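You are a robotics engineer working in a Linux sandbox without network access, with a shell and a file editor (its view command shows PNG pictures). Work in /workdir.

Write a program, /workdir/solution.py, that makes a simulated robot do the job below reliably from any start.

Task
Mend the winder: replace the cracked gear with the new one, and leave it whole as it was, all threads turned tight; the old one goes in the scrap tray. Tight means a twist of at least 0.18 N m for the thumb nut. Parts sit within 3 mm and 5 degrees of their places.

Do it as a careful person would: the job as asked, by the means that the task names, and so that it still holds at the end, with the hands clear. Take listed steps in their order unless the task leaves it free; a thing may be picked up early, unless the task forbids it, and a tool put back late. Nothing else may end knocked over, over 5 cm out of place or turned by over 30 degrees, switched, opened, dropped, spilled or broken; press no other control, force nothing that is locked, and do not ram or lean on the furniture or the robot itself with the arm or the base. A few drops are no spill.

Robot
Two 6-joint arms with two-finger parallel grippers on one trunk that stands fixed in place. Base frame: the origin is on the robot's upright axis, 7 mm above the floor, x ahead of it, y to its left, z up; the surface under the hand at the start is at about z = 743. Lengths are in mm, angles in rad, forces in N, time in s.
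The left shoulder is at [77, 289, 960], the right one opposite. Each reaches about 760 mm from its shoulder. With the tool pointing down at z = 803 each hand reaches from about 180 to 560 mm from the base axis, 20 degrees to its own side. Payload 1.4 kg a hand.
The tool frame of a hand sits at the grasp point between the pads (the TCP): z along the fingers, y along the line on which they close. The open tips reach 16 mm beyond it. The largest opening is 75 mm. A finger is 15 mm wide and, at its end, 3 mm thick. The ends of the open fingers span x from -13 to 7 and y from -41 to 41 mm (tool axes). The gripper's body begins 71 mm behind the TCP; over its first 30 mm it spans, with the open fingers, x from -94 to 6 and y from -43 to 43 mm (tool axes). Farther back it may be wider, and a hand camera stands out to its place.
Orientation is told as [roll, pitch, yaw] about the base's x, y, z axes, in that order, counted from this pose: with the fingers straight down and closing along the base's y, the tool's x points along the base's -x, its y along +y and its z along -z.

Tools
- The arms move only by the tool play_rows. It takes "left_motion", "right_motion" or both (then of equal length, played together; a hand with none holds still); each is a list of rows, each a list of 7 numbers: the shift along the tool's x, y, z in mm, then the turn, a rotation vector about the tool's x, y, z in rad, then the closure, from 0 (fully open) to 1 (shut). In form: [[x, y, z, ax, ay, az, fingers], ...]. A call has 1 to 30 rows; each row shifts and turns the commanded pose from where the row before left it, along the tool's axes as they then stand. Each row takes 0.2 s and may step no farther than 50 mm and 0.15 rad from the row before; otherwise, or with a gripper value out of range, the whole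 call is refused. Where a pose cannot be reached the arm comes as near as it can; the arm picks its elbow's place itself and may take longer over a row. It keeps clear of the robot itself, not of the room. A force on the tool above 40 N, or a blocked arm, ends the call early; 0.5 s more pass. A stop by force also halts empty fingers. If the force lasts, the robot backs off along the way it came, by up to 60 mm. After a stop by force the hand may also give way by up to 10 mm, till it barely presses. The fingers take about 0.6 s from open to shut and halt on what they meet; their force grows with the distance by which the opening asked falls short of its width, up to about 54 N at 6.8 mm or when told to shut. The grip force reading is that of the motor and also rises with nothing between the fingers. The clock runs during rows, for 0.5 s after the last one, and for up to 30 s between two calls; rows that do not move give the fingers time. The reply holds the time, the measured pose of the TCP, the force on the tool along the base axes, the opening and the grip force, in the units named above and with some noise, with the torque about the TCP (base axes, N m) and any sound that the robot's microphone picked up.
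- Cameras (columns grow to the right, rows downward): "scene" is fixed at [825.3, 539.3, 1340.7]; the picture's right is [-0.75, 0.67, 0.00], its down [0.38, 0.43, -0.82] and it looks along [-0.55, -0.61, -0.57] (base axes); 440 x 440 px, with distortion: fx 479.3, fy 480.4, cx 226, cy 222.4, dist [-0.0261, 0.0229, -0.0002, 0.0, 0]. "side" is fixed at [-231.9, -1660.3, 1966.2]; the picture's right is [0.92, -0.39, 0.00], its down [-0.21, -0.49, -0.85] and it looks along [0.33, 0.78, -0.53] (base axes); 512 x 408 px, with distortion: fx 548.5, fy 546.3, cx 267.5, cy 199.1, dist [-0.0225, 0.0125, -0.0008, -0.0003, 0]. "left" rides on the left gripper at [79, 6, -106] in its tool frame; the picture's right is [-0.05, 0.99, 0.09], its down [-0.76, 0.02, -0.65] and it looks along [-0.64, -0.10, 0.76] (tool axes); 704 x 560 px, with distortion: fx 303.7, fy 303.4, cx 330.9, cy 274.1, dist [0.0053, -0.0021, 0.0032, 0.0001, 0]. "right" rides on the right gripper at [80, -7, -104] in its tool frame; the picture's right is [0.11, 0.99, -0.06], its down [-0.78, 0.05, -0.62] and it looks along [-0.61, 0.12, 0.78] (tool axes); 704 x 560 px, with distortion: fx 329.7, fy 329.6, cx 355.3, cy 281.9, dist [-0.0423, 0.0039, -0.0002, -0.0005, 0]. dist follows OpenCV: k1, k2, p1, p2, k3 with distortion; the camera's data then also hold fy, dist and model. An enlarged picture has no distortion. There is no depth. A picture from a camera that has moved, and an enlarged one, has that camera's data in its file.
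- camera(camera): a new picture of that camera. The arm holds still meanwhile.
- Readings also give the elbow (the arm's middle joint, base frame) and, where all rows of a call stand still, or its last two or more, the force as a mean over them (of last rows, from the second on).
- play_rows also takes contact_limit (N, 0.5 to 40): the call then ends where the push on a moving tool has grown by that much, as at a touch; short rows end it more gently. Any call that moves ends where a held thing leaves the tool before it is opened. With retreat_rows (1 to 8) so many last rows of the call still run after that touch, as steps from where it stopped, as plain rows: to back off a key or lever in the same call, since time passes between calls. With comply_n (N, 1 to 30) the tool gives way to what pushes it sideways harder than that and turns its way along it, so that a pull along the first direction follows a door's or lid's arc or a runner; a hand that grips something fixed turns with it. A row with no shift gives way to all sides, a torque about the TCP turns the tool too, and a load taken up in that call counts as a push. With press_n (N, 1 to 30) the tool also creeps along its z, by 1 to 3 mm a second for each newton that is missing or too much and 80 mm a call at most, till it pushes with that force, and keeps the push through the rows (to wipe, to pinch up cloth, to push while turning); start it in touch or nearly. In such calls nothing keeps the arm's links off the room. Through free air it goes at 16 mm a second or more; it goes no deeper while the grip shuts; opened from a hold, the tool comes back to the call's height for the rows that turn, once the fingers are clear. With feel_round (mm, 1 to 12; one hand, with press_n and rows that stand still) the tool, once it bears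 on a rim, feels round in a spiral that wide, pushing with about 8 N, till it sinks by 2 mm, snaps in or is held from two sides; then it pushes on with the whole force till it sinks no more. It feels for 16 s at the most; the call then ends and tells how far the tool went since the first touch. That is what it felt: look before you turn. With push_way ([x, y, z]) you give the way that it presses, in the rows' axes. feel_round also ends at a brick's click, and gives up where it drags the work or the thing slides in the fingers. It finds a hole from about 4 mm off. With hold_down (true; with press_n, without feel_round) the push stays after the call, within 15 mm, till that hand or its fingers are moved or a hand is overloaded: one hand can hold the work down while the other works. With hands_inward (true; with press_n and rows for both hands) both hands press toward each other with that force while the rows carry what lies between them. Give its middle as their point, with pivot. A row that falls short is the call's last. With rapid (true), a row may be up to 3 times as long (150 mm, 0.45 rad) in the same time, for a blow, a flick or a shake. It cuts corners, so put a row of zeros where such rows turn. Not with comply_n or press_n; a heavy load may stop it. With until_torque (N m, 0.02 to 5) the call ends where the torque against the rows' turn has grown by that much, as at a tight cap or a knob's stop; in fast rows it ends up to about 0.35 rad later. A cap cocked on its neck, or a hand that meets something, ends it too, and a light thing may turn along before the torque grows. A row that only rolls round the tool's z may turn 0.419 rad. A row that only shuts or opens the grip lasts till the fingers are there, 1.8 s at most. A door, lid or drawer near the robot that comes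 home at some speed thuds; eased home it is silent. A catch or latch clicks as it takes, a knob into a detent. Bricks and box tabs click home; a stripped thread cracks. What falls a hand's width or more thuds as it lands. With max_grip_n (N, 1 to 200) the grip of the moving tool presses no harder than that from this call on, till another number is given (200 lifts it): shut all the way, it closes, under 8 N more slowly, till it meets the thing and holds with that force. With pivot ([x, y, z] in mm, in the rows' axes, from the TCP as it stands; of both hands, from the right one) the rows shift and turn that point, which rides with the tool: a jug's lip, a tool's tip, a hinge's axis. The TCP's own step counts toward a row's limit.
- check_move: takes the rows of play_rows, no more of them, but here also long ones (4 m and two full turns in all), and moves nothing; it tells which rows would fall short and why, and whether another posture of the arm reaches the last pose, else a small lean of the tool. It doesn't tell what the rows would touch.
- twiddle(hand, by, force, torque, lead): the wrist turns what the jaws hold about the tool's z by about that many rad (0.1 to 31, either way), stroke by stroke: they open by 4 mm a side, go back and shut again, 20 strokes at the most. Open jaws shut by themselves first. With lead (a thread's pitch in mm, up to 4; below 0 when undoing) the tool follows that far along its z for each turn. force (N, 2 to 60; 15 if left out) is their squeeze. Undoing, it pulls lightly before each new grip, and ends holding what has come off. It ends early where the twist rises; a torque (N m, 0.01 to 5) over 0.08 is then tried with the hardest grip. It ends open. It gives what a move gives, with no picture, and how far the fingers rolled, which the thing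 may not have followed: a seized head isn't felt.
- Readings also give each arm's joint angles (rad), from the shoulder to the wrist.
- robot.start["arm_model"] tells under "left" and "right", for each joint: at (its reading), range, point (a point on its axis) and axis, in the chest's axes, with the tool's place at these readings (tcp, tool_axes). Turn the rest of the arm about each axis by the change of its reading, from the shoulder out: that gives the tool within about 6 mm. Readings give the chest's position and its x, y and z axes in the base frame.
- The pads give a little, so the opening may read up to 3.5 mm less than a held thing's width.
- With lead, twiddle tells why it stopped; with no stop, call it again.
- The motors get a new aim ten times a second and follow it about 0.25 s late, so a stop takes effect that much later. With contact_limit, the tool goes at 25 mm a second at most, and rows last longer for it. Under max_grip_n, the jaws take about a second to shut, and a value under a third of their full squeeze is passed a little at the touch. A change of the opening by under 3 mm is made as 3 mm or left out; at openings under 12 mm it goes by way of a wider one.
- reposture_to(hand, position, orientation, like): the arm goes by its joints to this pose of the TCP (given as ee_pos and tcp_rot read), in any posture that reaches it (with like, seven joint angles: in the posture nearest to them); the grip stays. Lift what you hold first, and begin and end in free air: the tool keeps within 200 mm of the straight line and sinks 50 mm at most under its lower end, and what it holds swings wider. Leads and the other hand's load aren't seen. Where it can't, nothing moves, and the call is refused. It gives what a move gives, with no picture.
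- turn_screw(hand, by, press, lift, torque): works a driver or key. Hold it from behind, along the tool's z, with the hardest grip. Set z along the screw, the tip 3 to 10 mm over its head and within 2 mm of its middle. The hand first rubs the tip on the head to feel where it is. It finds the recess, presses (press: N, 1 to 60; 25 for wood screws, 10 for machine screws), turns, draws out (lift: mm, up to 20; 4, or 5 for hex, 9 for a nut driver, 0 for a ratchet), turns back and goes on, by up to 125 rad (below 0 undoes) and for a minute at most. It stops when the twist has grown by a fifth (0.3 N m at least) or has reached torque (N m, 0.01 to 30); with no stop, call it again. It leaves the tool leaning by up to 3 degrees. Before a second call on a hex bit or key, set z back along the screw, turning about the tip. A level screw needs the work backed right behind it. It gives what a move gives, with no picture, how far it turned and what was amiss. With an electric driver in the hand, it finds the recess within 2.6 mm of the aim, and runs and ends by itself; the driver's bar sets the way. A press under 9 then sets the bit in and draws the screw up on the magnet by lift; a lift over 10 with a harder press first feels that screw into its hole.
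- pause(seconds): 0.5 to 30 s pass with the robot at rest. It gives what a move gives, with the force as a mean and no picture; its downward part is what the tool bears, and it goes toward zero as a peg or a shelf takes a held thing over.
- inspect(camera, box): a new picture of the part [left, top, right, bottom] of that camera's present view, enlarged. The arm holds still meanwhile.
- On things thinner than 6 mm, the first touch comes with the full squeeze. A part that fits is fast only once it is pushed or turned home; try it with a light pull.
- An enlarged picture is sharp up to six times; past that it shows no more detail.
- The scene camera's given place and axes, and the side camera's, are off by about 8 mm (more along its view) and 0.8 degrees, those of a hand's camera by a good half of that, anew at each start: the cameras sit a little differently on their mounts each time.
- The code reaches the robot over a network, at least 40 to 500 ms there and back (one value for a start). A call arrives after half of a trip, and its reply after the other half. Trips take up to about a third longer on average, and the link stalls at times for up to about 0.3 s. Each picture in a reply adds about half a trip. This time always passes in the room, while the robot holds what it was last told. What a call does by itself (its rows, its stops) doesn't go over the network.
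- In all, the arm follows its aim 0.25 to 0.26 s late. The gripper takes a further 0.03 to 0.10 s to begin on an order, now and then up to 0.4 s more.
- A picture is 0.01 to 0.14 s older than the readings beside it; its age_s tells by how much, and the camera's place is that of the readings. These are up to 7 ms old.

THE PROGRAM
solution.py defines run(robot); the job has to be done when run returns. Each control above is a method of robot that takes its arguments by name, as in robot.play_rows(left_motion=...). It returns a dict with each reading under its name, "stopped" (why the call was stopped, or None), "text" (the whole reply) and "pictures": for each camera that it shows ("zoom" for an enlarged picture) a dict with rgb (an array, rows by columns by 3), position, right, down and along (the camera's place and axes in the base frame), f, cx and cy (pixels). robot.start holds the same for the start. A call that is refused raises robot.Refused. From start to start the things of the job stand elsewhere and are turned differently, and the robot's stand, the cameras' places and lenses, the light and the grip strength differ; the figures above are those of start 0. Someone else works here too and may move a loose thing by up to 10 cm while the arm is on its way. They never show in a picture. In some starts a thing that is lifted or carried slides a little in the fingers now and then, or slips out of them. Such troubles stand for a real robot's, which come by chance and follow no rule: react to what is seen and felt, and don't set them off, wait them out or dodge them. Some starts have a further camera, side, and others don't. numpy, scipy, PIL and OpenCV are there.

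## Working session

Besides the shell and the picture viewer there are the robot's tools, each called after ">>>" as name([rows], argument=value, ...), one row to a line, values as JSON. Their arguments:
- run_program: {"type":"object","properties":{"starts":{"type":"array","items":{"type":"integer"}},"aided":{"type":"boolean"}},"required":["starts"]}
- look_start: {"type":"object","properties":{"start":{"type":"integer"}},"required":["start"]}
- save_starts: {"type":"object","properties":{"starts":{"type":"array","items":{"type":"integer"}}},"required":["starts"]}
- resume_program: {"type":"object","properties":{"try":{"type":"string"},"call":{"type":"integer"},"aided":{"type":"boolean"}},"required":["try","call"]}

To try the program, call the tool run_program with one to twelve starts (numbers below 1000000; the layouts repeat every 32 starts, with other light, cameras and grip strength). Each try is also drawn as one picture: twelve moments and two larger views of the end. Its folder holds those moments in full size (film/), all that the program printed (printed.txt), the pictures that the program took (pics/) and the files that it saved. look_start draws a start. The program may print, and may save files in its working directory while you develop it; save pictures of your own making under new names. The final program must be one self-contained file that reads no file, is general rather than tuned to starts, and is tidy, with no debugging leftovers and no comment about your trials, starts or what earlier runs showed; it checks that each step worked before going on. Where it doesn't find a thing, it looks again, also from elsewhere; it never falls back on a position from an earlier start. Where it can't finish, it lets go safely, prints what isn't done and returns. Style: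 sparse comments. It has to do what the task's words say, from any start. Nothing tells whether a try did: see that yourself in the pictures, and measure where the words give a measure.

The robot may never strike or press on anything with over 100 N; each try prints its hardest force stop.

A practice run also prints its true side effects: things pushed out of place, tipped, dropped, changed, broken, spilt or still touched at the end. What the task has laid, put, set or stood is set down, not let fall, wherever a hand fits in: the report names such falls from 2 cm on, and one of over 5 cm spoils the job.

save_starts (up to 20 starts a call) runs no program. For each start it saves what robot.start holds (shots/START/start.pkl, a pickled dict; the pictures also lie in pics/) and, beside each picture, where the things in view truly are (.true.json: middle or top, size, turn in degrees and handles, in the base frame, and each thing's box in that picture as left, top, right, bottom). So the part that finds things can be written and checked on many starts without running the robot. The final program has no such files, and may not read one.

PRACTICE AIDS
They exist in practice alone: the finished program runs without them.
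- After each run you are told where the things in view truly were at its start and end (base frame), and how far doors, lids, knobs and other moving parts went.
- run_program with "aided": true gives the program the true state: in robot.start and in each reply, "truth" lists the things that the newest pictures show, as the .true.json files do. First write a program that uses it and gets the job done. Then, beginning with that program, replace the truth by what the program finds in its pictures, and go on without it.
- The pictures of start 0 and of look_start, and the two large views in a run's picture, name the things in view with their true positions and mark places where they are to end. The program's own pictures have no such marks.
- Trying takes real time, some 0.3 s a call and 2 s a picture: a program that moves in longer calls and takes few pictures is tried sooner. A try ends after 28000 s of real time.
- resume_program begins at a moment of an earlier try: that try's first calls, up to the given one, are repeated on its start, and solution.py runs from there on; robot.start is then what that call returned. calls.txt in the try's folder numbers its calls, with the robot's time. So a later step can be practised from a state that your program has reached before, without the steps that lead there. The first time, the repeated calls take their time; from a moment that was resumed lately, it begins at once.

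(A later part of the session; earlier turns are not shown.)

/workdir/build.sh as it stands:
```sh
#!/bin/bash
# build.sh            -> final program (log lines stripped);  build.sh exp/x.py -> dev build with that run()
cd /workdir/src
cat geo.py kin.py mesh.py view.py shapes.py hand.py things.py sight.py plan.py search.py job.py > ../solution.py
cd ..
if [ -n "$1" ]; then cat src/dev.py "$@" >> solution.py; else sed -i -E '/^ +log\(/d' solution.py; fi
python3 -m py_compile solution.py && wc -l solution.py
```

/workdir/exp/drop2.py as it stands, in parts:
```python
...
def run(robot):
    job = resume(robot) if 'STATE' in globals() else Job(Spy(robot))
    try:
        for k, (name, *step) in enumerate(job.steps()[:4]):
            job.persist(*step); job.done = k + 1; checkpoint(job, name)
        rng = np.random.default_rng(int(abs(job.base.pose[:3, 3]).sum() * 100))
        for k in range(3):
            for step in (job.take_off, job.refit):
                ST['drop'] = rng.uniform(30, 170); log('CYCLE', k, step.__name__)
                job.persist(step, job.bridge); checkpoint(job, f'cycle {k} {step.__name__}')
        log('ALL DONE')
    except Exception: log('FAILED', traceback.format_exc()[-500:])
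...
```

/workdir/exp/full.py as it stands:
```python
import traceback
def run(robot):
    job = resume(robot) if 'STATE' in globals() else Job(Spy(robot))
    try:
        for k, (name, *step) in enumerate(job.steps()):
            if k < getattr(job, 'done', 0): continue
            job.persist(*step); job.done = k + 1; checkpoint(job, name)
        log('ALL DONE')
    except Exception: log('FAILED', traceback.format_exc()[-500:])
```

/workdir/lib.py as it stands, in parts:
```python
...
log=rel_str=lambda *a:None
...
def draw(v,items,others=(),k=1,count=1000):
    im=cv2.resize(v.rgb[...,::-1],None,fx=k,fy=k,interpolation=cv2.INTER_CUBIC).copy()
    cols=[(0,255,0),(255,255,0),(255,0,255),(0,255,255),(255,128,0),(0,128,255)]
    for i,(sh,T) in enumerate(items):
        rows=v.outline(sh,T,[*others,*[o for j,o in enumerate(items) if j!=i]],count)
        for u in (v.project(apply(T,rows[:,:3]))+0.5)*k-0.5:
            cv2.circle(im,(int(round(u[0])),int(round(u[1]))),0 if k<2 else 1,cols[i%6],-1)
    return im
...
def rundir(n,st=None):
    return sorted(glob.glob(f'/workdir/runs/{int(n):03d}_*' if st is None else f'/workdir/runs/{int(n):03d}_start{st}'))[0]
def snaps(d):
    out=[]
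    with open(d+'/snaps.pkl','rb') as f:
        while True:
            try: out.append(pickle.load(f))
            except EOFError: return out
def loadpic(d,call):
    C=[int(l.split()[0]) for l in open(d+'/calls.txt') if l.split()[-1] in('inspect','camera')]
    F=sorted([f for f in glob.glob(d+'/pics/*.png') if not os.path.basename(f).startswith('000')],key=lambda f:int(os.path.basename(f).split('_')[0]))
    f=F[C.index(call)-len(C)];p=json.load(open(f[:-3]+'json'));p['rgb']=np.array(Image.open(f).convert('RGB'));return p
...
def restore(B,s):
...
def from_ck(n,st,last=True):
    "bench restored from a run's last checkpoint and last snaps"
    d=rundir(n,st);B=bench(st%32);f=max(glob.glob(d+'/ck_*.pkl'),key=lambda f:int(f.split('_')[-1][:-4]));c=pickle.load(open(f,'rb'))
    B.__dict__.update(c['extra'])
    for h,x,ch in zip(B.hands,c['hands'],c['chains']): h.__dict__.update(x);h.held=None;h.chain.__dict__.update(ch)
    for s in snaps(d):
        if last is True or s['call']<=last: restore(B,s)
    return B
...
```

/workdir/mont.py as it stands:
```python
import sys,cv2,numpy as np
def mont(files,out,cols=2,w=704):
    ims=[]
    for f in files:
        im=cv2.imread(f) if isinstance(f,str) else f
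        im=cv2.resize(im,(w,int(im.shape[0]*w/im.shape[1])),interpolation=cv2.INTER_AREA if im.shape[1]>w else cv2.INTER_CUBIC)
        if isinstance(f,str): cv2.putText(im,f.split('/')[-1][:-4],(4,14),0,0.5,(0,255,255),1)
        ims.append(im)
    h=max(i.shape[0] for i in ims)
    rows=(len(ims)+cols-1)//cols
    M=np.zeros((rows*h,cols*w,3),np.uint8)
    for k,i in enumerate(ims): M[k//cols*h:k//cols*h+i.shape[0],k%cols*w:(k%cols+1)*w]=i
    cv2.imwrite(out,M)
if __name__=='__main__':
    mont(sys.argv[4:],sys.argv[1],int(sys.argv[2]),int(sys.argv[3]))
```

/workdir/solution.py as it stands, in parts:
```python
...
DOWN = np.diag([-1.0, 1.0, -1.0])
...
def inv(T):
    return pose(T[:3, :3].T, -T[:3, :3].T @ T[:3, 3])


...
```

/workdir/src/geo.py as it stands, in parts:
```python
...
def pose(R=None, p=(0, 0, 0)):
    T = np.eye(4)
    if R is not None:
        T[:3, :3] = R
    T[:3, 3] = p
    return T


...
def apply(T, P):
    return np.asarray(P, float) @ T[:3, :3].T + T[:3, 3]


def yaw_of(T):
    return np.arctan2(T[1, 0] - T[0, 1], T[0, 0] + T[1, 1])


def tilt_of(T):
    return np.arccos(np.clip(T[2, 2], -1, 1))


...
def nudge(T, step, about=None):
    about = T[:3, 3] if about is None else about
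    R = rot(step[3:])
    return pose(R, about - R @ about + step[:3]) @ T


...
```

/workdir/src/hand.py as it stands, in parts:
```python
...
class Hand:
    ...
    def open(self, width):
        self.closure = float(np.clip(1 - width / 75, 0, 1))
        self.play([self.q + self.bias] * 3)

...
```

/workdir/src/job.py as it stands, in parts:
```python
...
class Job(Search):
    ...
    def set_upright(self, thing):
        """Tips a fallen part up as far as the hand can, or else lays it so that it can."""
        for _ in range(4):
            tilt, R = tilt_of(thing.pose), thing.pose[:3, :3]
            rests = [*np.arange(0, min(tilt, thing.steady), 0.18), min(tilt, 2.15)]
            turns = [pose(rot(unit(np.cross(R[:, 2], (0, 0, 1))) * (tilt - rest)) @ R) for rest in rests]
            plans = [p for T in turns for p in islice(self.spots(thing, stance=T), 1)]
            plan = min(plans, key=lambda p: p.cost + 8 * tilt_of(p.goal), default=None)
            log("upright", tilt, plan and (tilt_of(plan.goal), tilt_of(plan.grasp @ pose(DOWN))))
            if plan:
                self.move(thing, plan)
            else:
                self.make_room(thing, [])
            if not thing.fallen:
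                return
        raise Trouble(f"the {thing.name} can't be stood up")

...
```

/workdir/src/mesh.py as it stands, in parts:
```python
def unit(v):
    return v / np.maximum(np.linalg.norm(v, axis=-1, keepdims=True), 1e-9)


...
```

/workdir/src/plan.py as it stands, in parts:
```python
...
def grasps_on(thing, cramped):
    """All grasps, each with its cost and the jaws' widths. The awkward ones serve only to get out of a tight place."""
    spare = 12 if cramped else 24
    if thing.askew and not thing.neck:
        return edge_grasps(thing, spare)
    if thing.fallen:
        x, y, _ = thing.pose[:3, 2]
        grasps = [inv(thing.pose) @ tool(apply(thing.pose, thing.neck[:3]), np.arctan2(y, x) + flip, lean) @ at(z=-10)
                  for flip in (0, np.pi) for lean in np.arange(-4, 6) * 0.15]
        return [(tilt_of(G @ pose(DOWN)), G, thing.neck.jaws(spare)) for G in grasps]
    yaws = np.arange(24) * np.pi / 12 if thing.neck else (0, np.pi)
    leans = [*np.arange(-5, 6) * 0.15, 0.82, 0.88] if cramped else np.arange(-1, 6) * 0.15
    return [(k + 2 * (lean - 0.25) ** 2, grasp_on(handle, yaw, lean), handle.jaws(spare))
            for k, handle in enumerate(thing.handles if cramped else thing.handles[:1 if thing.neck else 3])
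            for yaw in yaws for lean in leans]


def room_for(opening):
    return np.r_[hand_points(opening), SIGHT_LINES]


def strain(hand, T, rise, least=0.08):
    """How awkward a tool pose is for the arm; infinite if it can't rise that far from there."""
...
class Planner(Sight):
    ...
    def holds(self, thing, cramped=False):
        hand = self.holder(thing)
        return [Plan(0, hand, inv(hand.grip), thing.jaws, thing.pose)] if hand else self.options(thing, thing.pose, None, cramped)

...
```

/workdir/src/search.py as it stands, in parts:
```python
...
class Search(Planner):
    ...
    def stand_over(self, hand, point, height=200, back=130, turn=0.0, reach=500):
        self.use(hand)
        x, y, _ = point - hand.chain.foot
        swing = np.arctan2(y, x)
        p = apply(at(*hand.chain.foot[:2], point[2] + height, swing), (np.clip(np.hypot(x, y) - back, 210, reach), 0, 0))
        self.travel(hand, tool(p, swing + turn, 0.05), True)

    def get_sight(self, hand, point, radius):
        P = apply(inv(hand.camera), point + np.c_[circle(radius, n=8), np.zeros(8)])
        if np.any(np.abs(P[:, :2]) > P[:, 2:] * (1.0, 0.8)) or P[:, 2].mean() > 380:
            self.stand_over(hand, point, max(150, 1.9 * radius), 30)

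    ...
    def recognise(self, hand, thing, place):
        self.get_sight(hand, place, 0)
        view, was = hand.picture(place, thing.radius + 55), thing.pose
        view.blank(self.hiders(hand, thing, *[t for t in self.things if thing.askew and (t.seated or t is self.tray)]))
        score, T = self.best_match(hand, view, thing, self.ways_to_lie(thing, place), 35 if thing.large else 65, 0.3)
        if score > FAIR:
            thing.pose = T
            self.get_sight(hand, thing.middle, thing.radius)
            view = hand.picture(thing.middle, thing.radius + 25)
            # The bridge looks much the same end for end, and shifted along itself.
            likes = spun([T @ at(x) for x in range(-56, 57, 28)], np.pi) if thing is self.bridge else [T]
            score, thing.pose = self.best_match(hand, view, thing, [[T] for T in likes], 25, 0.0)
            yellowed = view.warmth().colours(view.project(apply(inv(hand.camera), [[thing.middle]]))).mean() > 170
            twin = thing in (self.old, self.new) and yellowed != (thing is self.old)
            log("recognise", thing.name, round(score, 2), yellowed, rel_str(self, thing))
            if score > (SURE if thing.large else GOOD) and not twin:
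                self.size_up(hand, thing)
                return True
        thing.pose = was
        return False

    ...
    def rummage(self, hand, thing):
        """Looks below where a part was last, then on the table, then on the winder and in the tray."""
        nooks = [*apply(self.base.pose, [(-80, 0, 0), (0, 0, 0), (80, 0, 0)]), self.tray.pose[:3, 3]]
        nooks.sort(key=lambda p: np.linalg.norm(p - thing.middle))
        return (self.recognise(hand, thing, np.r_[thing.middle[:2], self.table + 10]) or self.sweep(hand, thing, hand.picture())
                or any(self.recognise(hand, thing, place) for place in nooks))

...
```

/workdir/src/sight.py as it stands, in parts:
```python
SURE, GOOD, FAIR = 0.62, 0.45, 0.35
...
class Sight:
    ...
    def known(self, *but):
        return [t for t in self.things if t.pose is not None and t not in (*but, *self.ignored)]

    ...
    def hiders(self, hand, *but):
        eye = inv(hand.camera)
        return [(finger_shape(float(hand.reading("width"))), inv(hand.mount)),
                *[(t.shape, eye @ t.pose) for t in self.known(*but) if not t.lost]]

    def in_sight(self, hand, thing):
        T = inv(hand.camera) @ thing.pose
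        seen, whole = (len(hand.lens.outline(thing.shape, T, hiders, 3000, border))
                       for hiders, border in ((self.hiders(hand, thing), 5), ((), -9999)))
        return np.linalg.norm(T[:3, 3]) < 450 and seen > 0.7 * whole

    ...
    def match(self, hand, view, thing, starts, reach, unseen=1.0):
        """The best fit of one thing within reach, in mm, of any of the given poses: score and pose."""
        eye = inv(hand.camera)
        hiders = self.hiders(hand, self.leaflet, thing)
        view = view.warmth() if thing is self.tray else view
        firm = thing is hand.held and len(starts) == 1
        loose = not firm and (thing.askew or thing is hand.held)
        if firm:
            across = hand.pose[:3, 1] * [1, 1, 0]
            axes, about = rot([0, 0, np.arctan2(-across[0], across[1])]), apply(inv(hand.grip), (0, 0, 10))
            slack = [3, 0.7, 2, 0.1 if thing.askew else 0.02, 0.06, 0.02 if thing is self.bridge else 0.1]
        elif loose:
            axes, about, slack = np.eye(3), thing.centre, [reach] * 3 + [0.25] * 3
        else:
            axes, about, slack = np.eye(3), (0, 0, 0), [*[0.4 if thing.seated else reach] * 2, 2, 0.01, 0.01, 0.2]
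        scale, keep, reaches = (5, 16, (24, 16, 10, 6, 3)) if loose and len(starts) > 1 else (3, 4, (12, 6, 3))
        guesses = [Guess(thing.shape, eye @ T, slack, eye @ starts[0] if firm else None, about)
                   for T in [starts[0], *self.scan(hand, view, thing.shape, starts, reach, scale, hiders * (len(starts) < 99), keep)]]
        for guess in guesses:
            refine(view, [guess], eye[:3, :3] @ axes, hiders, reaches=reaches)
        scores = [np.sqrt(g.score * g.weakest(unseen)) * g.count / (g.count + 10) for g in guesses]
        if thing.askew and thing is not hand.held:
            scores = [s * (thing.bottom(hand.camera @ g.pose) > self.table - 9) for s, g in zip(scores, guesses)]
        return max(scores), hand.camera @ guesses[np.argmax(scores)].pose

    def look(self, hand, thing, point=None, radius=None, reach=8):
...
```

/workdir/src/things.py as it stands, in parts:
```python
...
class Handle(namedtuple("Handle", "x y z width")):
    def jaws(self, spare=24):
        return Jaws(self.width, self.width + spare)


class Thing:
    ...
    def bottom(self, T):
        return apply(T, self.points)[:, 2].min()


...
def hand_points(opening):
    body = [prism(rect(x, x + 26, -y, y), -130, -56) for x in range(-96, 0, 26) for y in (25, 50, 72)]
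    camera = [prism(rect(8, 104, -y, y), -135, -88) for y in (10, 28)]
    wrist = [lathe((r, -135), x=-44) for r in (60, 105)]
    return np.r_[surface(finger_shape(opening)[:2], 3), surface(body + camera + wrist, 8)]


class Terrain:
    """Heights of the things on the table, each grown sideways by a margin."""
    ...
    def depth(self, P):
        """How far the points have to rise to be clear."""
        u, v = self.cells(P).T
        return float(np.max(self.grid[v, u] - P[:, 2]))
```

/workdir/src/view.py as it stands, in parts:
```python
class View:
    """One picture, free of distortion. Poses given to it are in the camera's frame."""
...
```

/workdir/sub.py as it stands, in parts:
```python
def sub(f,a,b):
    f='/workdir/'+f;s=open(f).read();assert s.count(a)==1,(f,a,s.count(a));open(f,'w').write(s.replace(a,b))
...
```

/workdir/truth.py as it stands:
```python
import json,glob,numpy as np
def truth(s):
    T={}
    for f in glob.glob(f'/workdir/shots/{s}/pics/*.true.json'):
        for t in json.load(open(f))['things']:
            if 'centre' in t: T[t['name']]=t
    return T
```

```bash
cd /workdir && cp -r src old/src28b && cat > /tmp/e.py <<'EOF'
from sub import *
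sub('src/search.py','''            self.stand_over(hand, point, max(150, 1.9 * radius), 30)''','''            height = max(150, 1.9 * radius)
            self.stand_over(hand, point, height, height - 120)''')
sub('src/sight.py','''            scores = [s * (thing.bottom(hand.camera @ g.pose) > self.table - 9) for s, g in zip(scores, guesses)]
        return max(scores), hand.camera @ guesses[np.argmax(scores)].pose
''','''            scores = [s * self.credible(hand, thing, g.pose) for s, g in zip(scores, guesses)]
        return max(scores), hand.camera @ guesses[np.argmax(scores)].pose

    def credible(self, hand, thing, T):
        """Rules out a fit that lies in the table or the winder's plate, or that shows the bridge's top edge on."""
        x, y, z = apply(inv(self.base.pose) @ hand.camera @ T, thing.points).T
        sunk = np.max(18 * ((np.abs(x) < 110) & (np.abs(y) < 58)) - z)
        return sunk < 9 and (thing is not self.bridge or unit(inv(T)[:3, 3])[2] > 0.3)
''')
sub('src/search.py','''            if score > (SURE if thing.large else GOOD) and not twin:''','''            if score > (SURE if thing.large or not self.in_sight(hand, thing) else GOOD) and not twin:''')
sub('src/search.py','''[(-80, 0, 0), (0, 0, 0), (80, 0, 0)]), self.tray''','''[(-80, 0, 0), (0, 0, 0), (80, 0, 0), (-60, 85, 0), (60, 85, 0)]), self.tray''')
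sub('src/plan.py','''        return [(tilt_of(G @ pose(DOWN)), G, thing.neck.jaws(spare)) for G in grasps]''','''        return [(tilt_of(G @ pose(DOWN)) + 2 * abs(roll), nudge(G, np.r_[[0] * 5, roll], np.r_[thing.neck[:3]]), thing.neck.jaws(spare))
                for G in grasps for roll in (0, -0.35, 0.35)[:1 + 2 * cramped]]''')
sub('src/job.py','min(tilt, 2.15)','min(tilt, 1.95)')
EOF
./py /tmp/e.py; sed -i 's/steps()\[:4\]/steps()[:5]/' exp/drop2.py
cat > /tmp/t10.py <<'EOF'
from lib import *
for st,c,n in ((175,212,'bridge'),(160,553,'crank'),(161,303,'new'),(162,71,'cone'),(164,967,'nut'),(168,341,'nut'),(172,423,'nut')):
    d=rundir(28,st);B=from_ck(28,st,c+3)
    s=[s for s in snaps(d) if s['call']>=c][0];h=restore(B,s);t=getattr(B,n)
    T=inv(h.camera)@t.pose
    print(st,n,[l.split()[3+(n in('nut','new'))] for l in open(d+'/log.txt') if l.startswith(f'[{c}] recognise')],B.credible(h,t,T),unit(inv(T)[:3,3])[2].round(2),B.in_sight(h,t),t.fallen,len(B.holds(t)),len(B.holds(t,True)),(inv(B.base.pose)@t.pose)[:3,3].round(),round(tilt_of(t.pose),2))
EOF
./py /tmp/t10.py | head -20
```

```text
175 bridge ['0.78'] False 0.02 True True 0 0 [-63.  52.  15.] 1.09
160 crank ['0.55'] True -0.24 True True 0 0 [-154.   72.   20.] 1.92
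161 new ['0.79'] False -0.9 True True 0 0 [99. 32. 29.] 3.14
162 cone ['0.62'] True -0.74 True True 0 0 [36. 54. 42.] 1.93
164 nut ['0.38'] True 0.77 True False 0 2 [-152.  -47.   -6.] 0.27
168 nut ['0.51'] False 0.08 False True 0 0 [-93.  12.  11.] 1.1
172 nut ['0.58'] True -0.0 True True 1 4 [-79. 113.  15.] 1.58
```

```bash
cd /workdir && cat > /tmp/t11.py <<'EOF'
from lib import *
st,c,n=162,71,'cone'
d=rundir(28,st);B=from_ck(28,st,c+3)
s=[s for s in snaps(d) if s['call']>=c][0];h=restore(B,s);t=getattr(B,n)
P=inv(B.base.pose)@t.pose;print(P,B.base.pose[:3,3],yaw_of(B.base.pose),(inv(B.base.pose)@B.leaflet.pose)[:3,3])
own=Terrain([t],-np.inf,2);oth=Terrain(B.known(t),B.table,2);lf=Terrain([B.leaflet],B.table-50,2)
for cost,G,j in grasps_on(t,True):
    T=t.pose@G
    print(round(cost,2),round(tilt_of(T@pose(DOWN)),2),round(own.depth(apply(T,hand_points(j.opening)))),round(oth.depth(apply(T,room_for(j.opening)))),round(lf.depth(apply(T,room_for(j.opening)))),[round(strain(h,T,20,.04),1) for h in B.hands],end=' | ')
im=draw(View(loadpic(d,c)),[(t.shape,inv(h.camera)@t.pose)],B.hiders(h,t),k=1,count=200)
mont([im,sorted(glob.glob(d+'/film/*'))[-1]],'/tmp/m.png',2,600)
EOF
./py /tmp/t11.py 2>&1 | tail -12 | cut -c1-3000
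```

```text
[[-0.   -1.    0.01 35.92]
 [-0.35  0.01  0.94 53.68]
 [-0.94 -0.   -0.35 42.36]
 [ 0.    0.    0.    1.  ]] [480.36 -52.63 740.25] -1.456518413715498 [ 45.99 130.24   0.  ]
1.33 0.6 -22 203 203 [inf, inf] | 2.03 0.69 53 218 218 [inf, inf] | 2.03 0.69 53 218 218 [inf, inf] | 1.48 0.45 -26 173 173 [inf, inf] | 2.18 0.57 53 191 191 [inf, inf] | 2.18 0.57 53 191 191 [inf, inf] | 1.63 0.3 -21 144 144 [inf, inf] | 2.33 0.45 52 163 163 [inf, inf] | 2.33 0.45 52 167 167 [inf, inf] | 1.78 0.15 -26 117 117 [inf, inf] | 2.48 0.37 51 130 130 [inf, inf] | 2.48 0.37 51 139 139 [inf, inf] | 1.93 0.0 -29 70 70 [inf, inf] | 2.63 0.33 51 69 69 [inf, inf] | 2.63 0.33 51 92 92 [inf, inf] | 2.08 0.15 -27 30 30 [inf, inf] | 2.78 0.35 51 18 18 [inf, inf] | 2.78 0.35 51 36 36 [inf, inf] | 2.23 0.3 -24 -5 -5 [inf, inf] | 2.93 0.43 52 -9 -20 [inf, inf] | 2.93 0.43 52 11 1 [inf, np.float64(0.1)] | 2.38 0.45 -12 10 -50 [inf, np.float64(0.1)] | 3.08 0.53 52 -9 -59 [inf, np.float64(0.2)] | 3.08 0.53 52 33 -32 [inf, np.float64(0.1)] | 2.53 0.6 -5 16 -67 [inf, np.float64(0.1)] | 3.23 0.66 52 -7 -58 [np.float64(0.5), np.float64(0.1)] | 3.23 0.66 52 39 -58 [inf, np.float64(0.1)] | 2.68 0.75 12 23 -67 [inf, np.float64(0.1)] | 3.38 0.79 52 16 -58 [np.float64(0.2), np.float64(0.1)] | 3.38 0.79 52 29 -58 [inf, np.float64(0.1)] | 2.53 0.6 44 38 -66 [inf, inf] | 3.23 0.66 54 72 -54 [inf, inf] | 3.23 0.66 54 33 -54 [inf, inf] | 2.38 0.45 39 17 -66 [inf, inf] | 3.08 0.53 53 55 -58 [inf, inf] | 3.08 0.53 53 37 -58 [inf, inf] | 2.23 0.3 31 14 -50 [inf, inf] | 2.93 0.43 52 17 -58 [inf, inf] | 2.93 0.43 52 31 -45 [inf, inf] | 2.08 0.15 24 7 -3 [inf, inf] | 2.78 0.35 51 5 -14 [inf, inf] | 2.78 0.35 51 25 2 [inf, inf] | 1.93 0.0 16 35 35 [inf, inf] | 2.63 0.33 51 32 32 [inf, inf] | 2.63 0.33 51 51 51 [inf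, inf] | 1.78 0.15 4 79 79 [inf, inf] | 2.48 0.37 51 75 75 [inf, inf] | 2.48 0.37 51 91 91 [inf, inf] | 1.63 0.3 -14 121 121 [inf, inf] | 2.33 0.45 52 114 114 [inf, inf] | 2.33 0.45 52 132 132 [inf, inf] | 1.48 0.45 -19 158 158 [inf, inf] | 2.18 0.57 52 150 150 [inf, inf] | 2.18 0.57 52 170 170 [inf, inf] | 1.33 0.6 -28 192 192 [inf, inf] | 2.03 0.69 52 191 191 [inf, inf] | 2.03 0.69 52 205 205 [inf, inf] | 1.18 0.75 -24 220 220 [inf, inf] | 1.88 0.82 52 223 223 [inf, inf] | 1.88 0.82 52 233 233 [inf, inf] | 
```

```bash
cd /workdir && ./build.sh exp/full.py && cp -r src old/src29
```

```text
2021 solution.py
```

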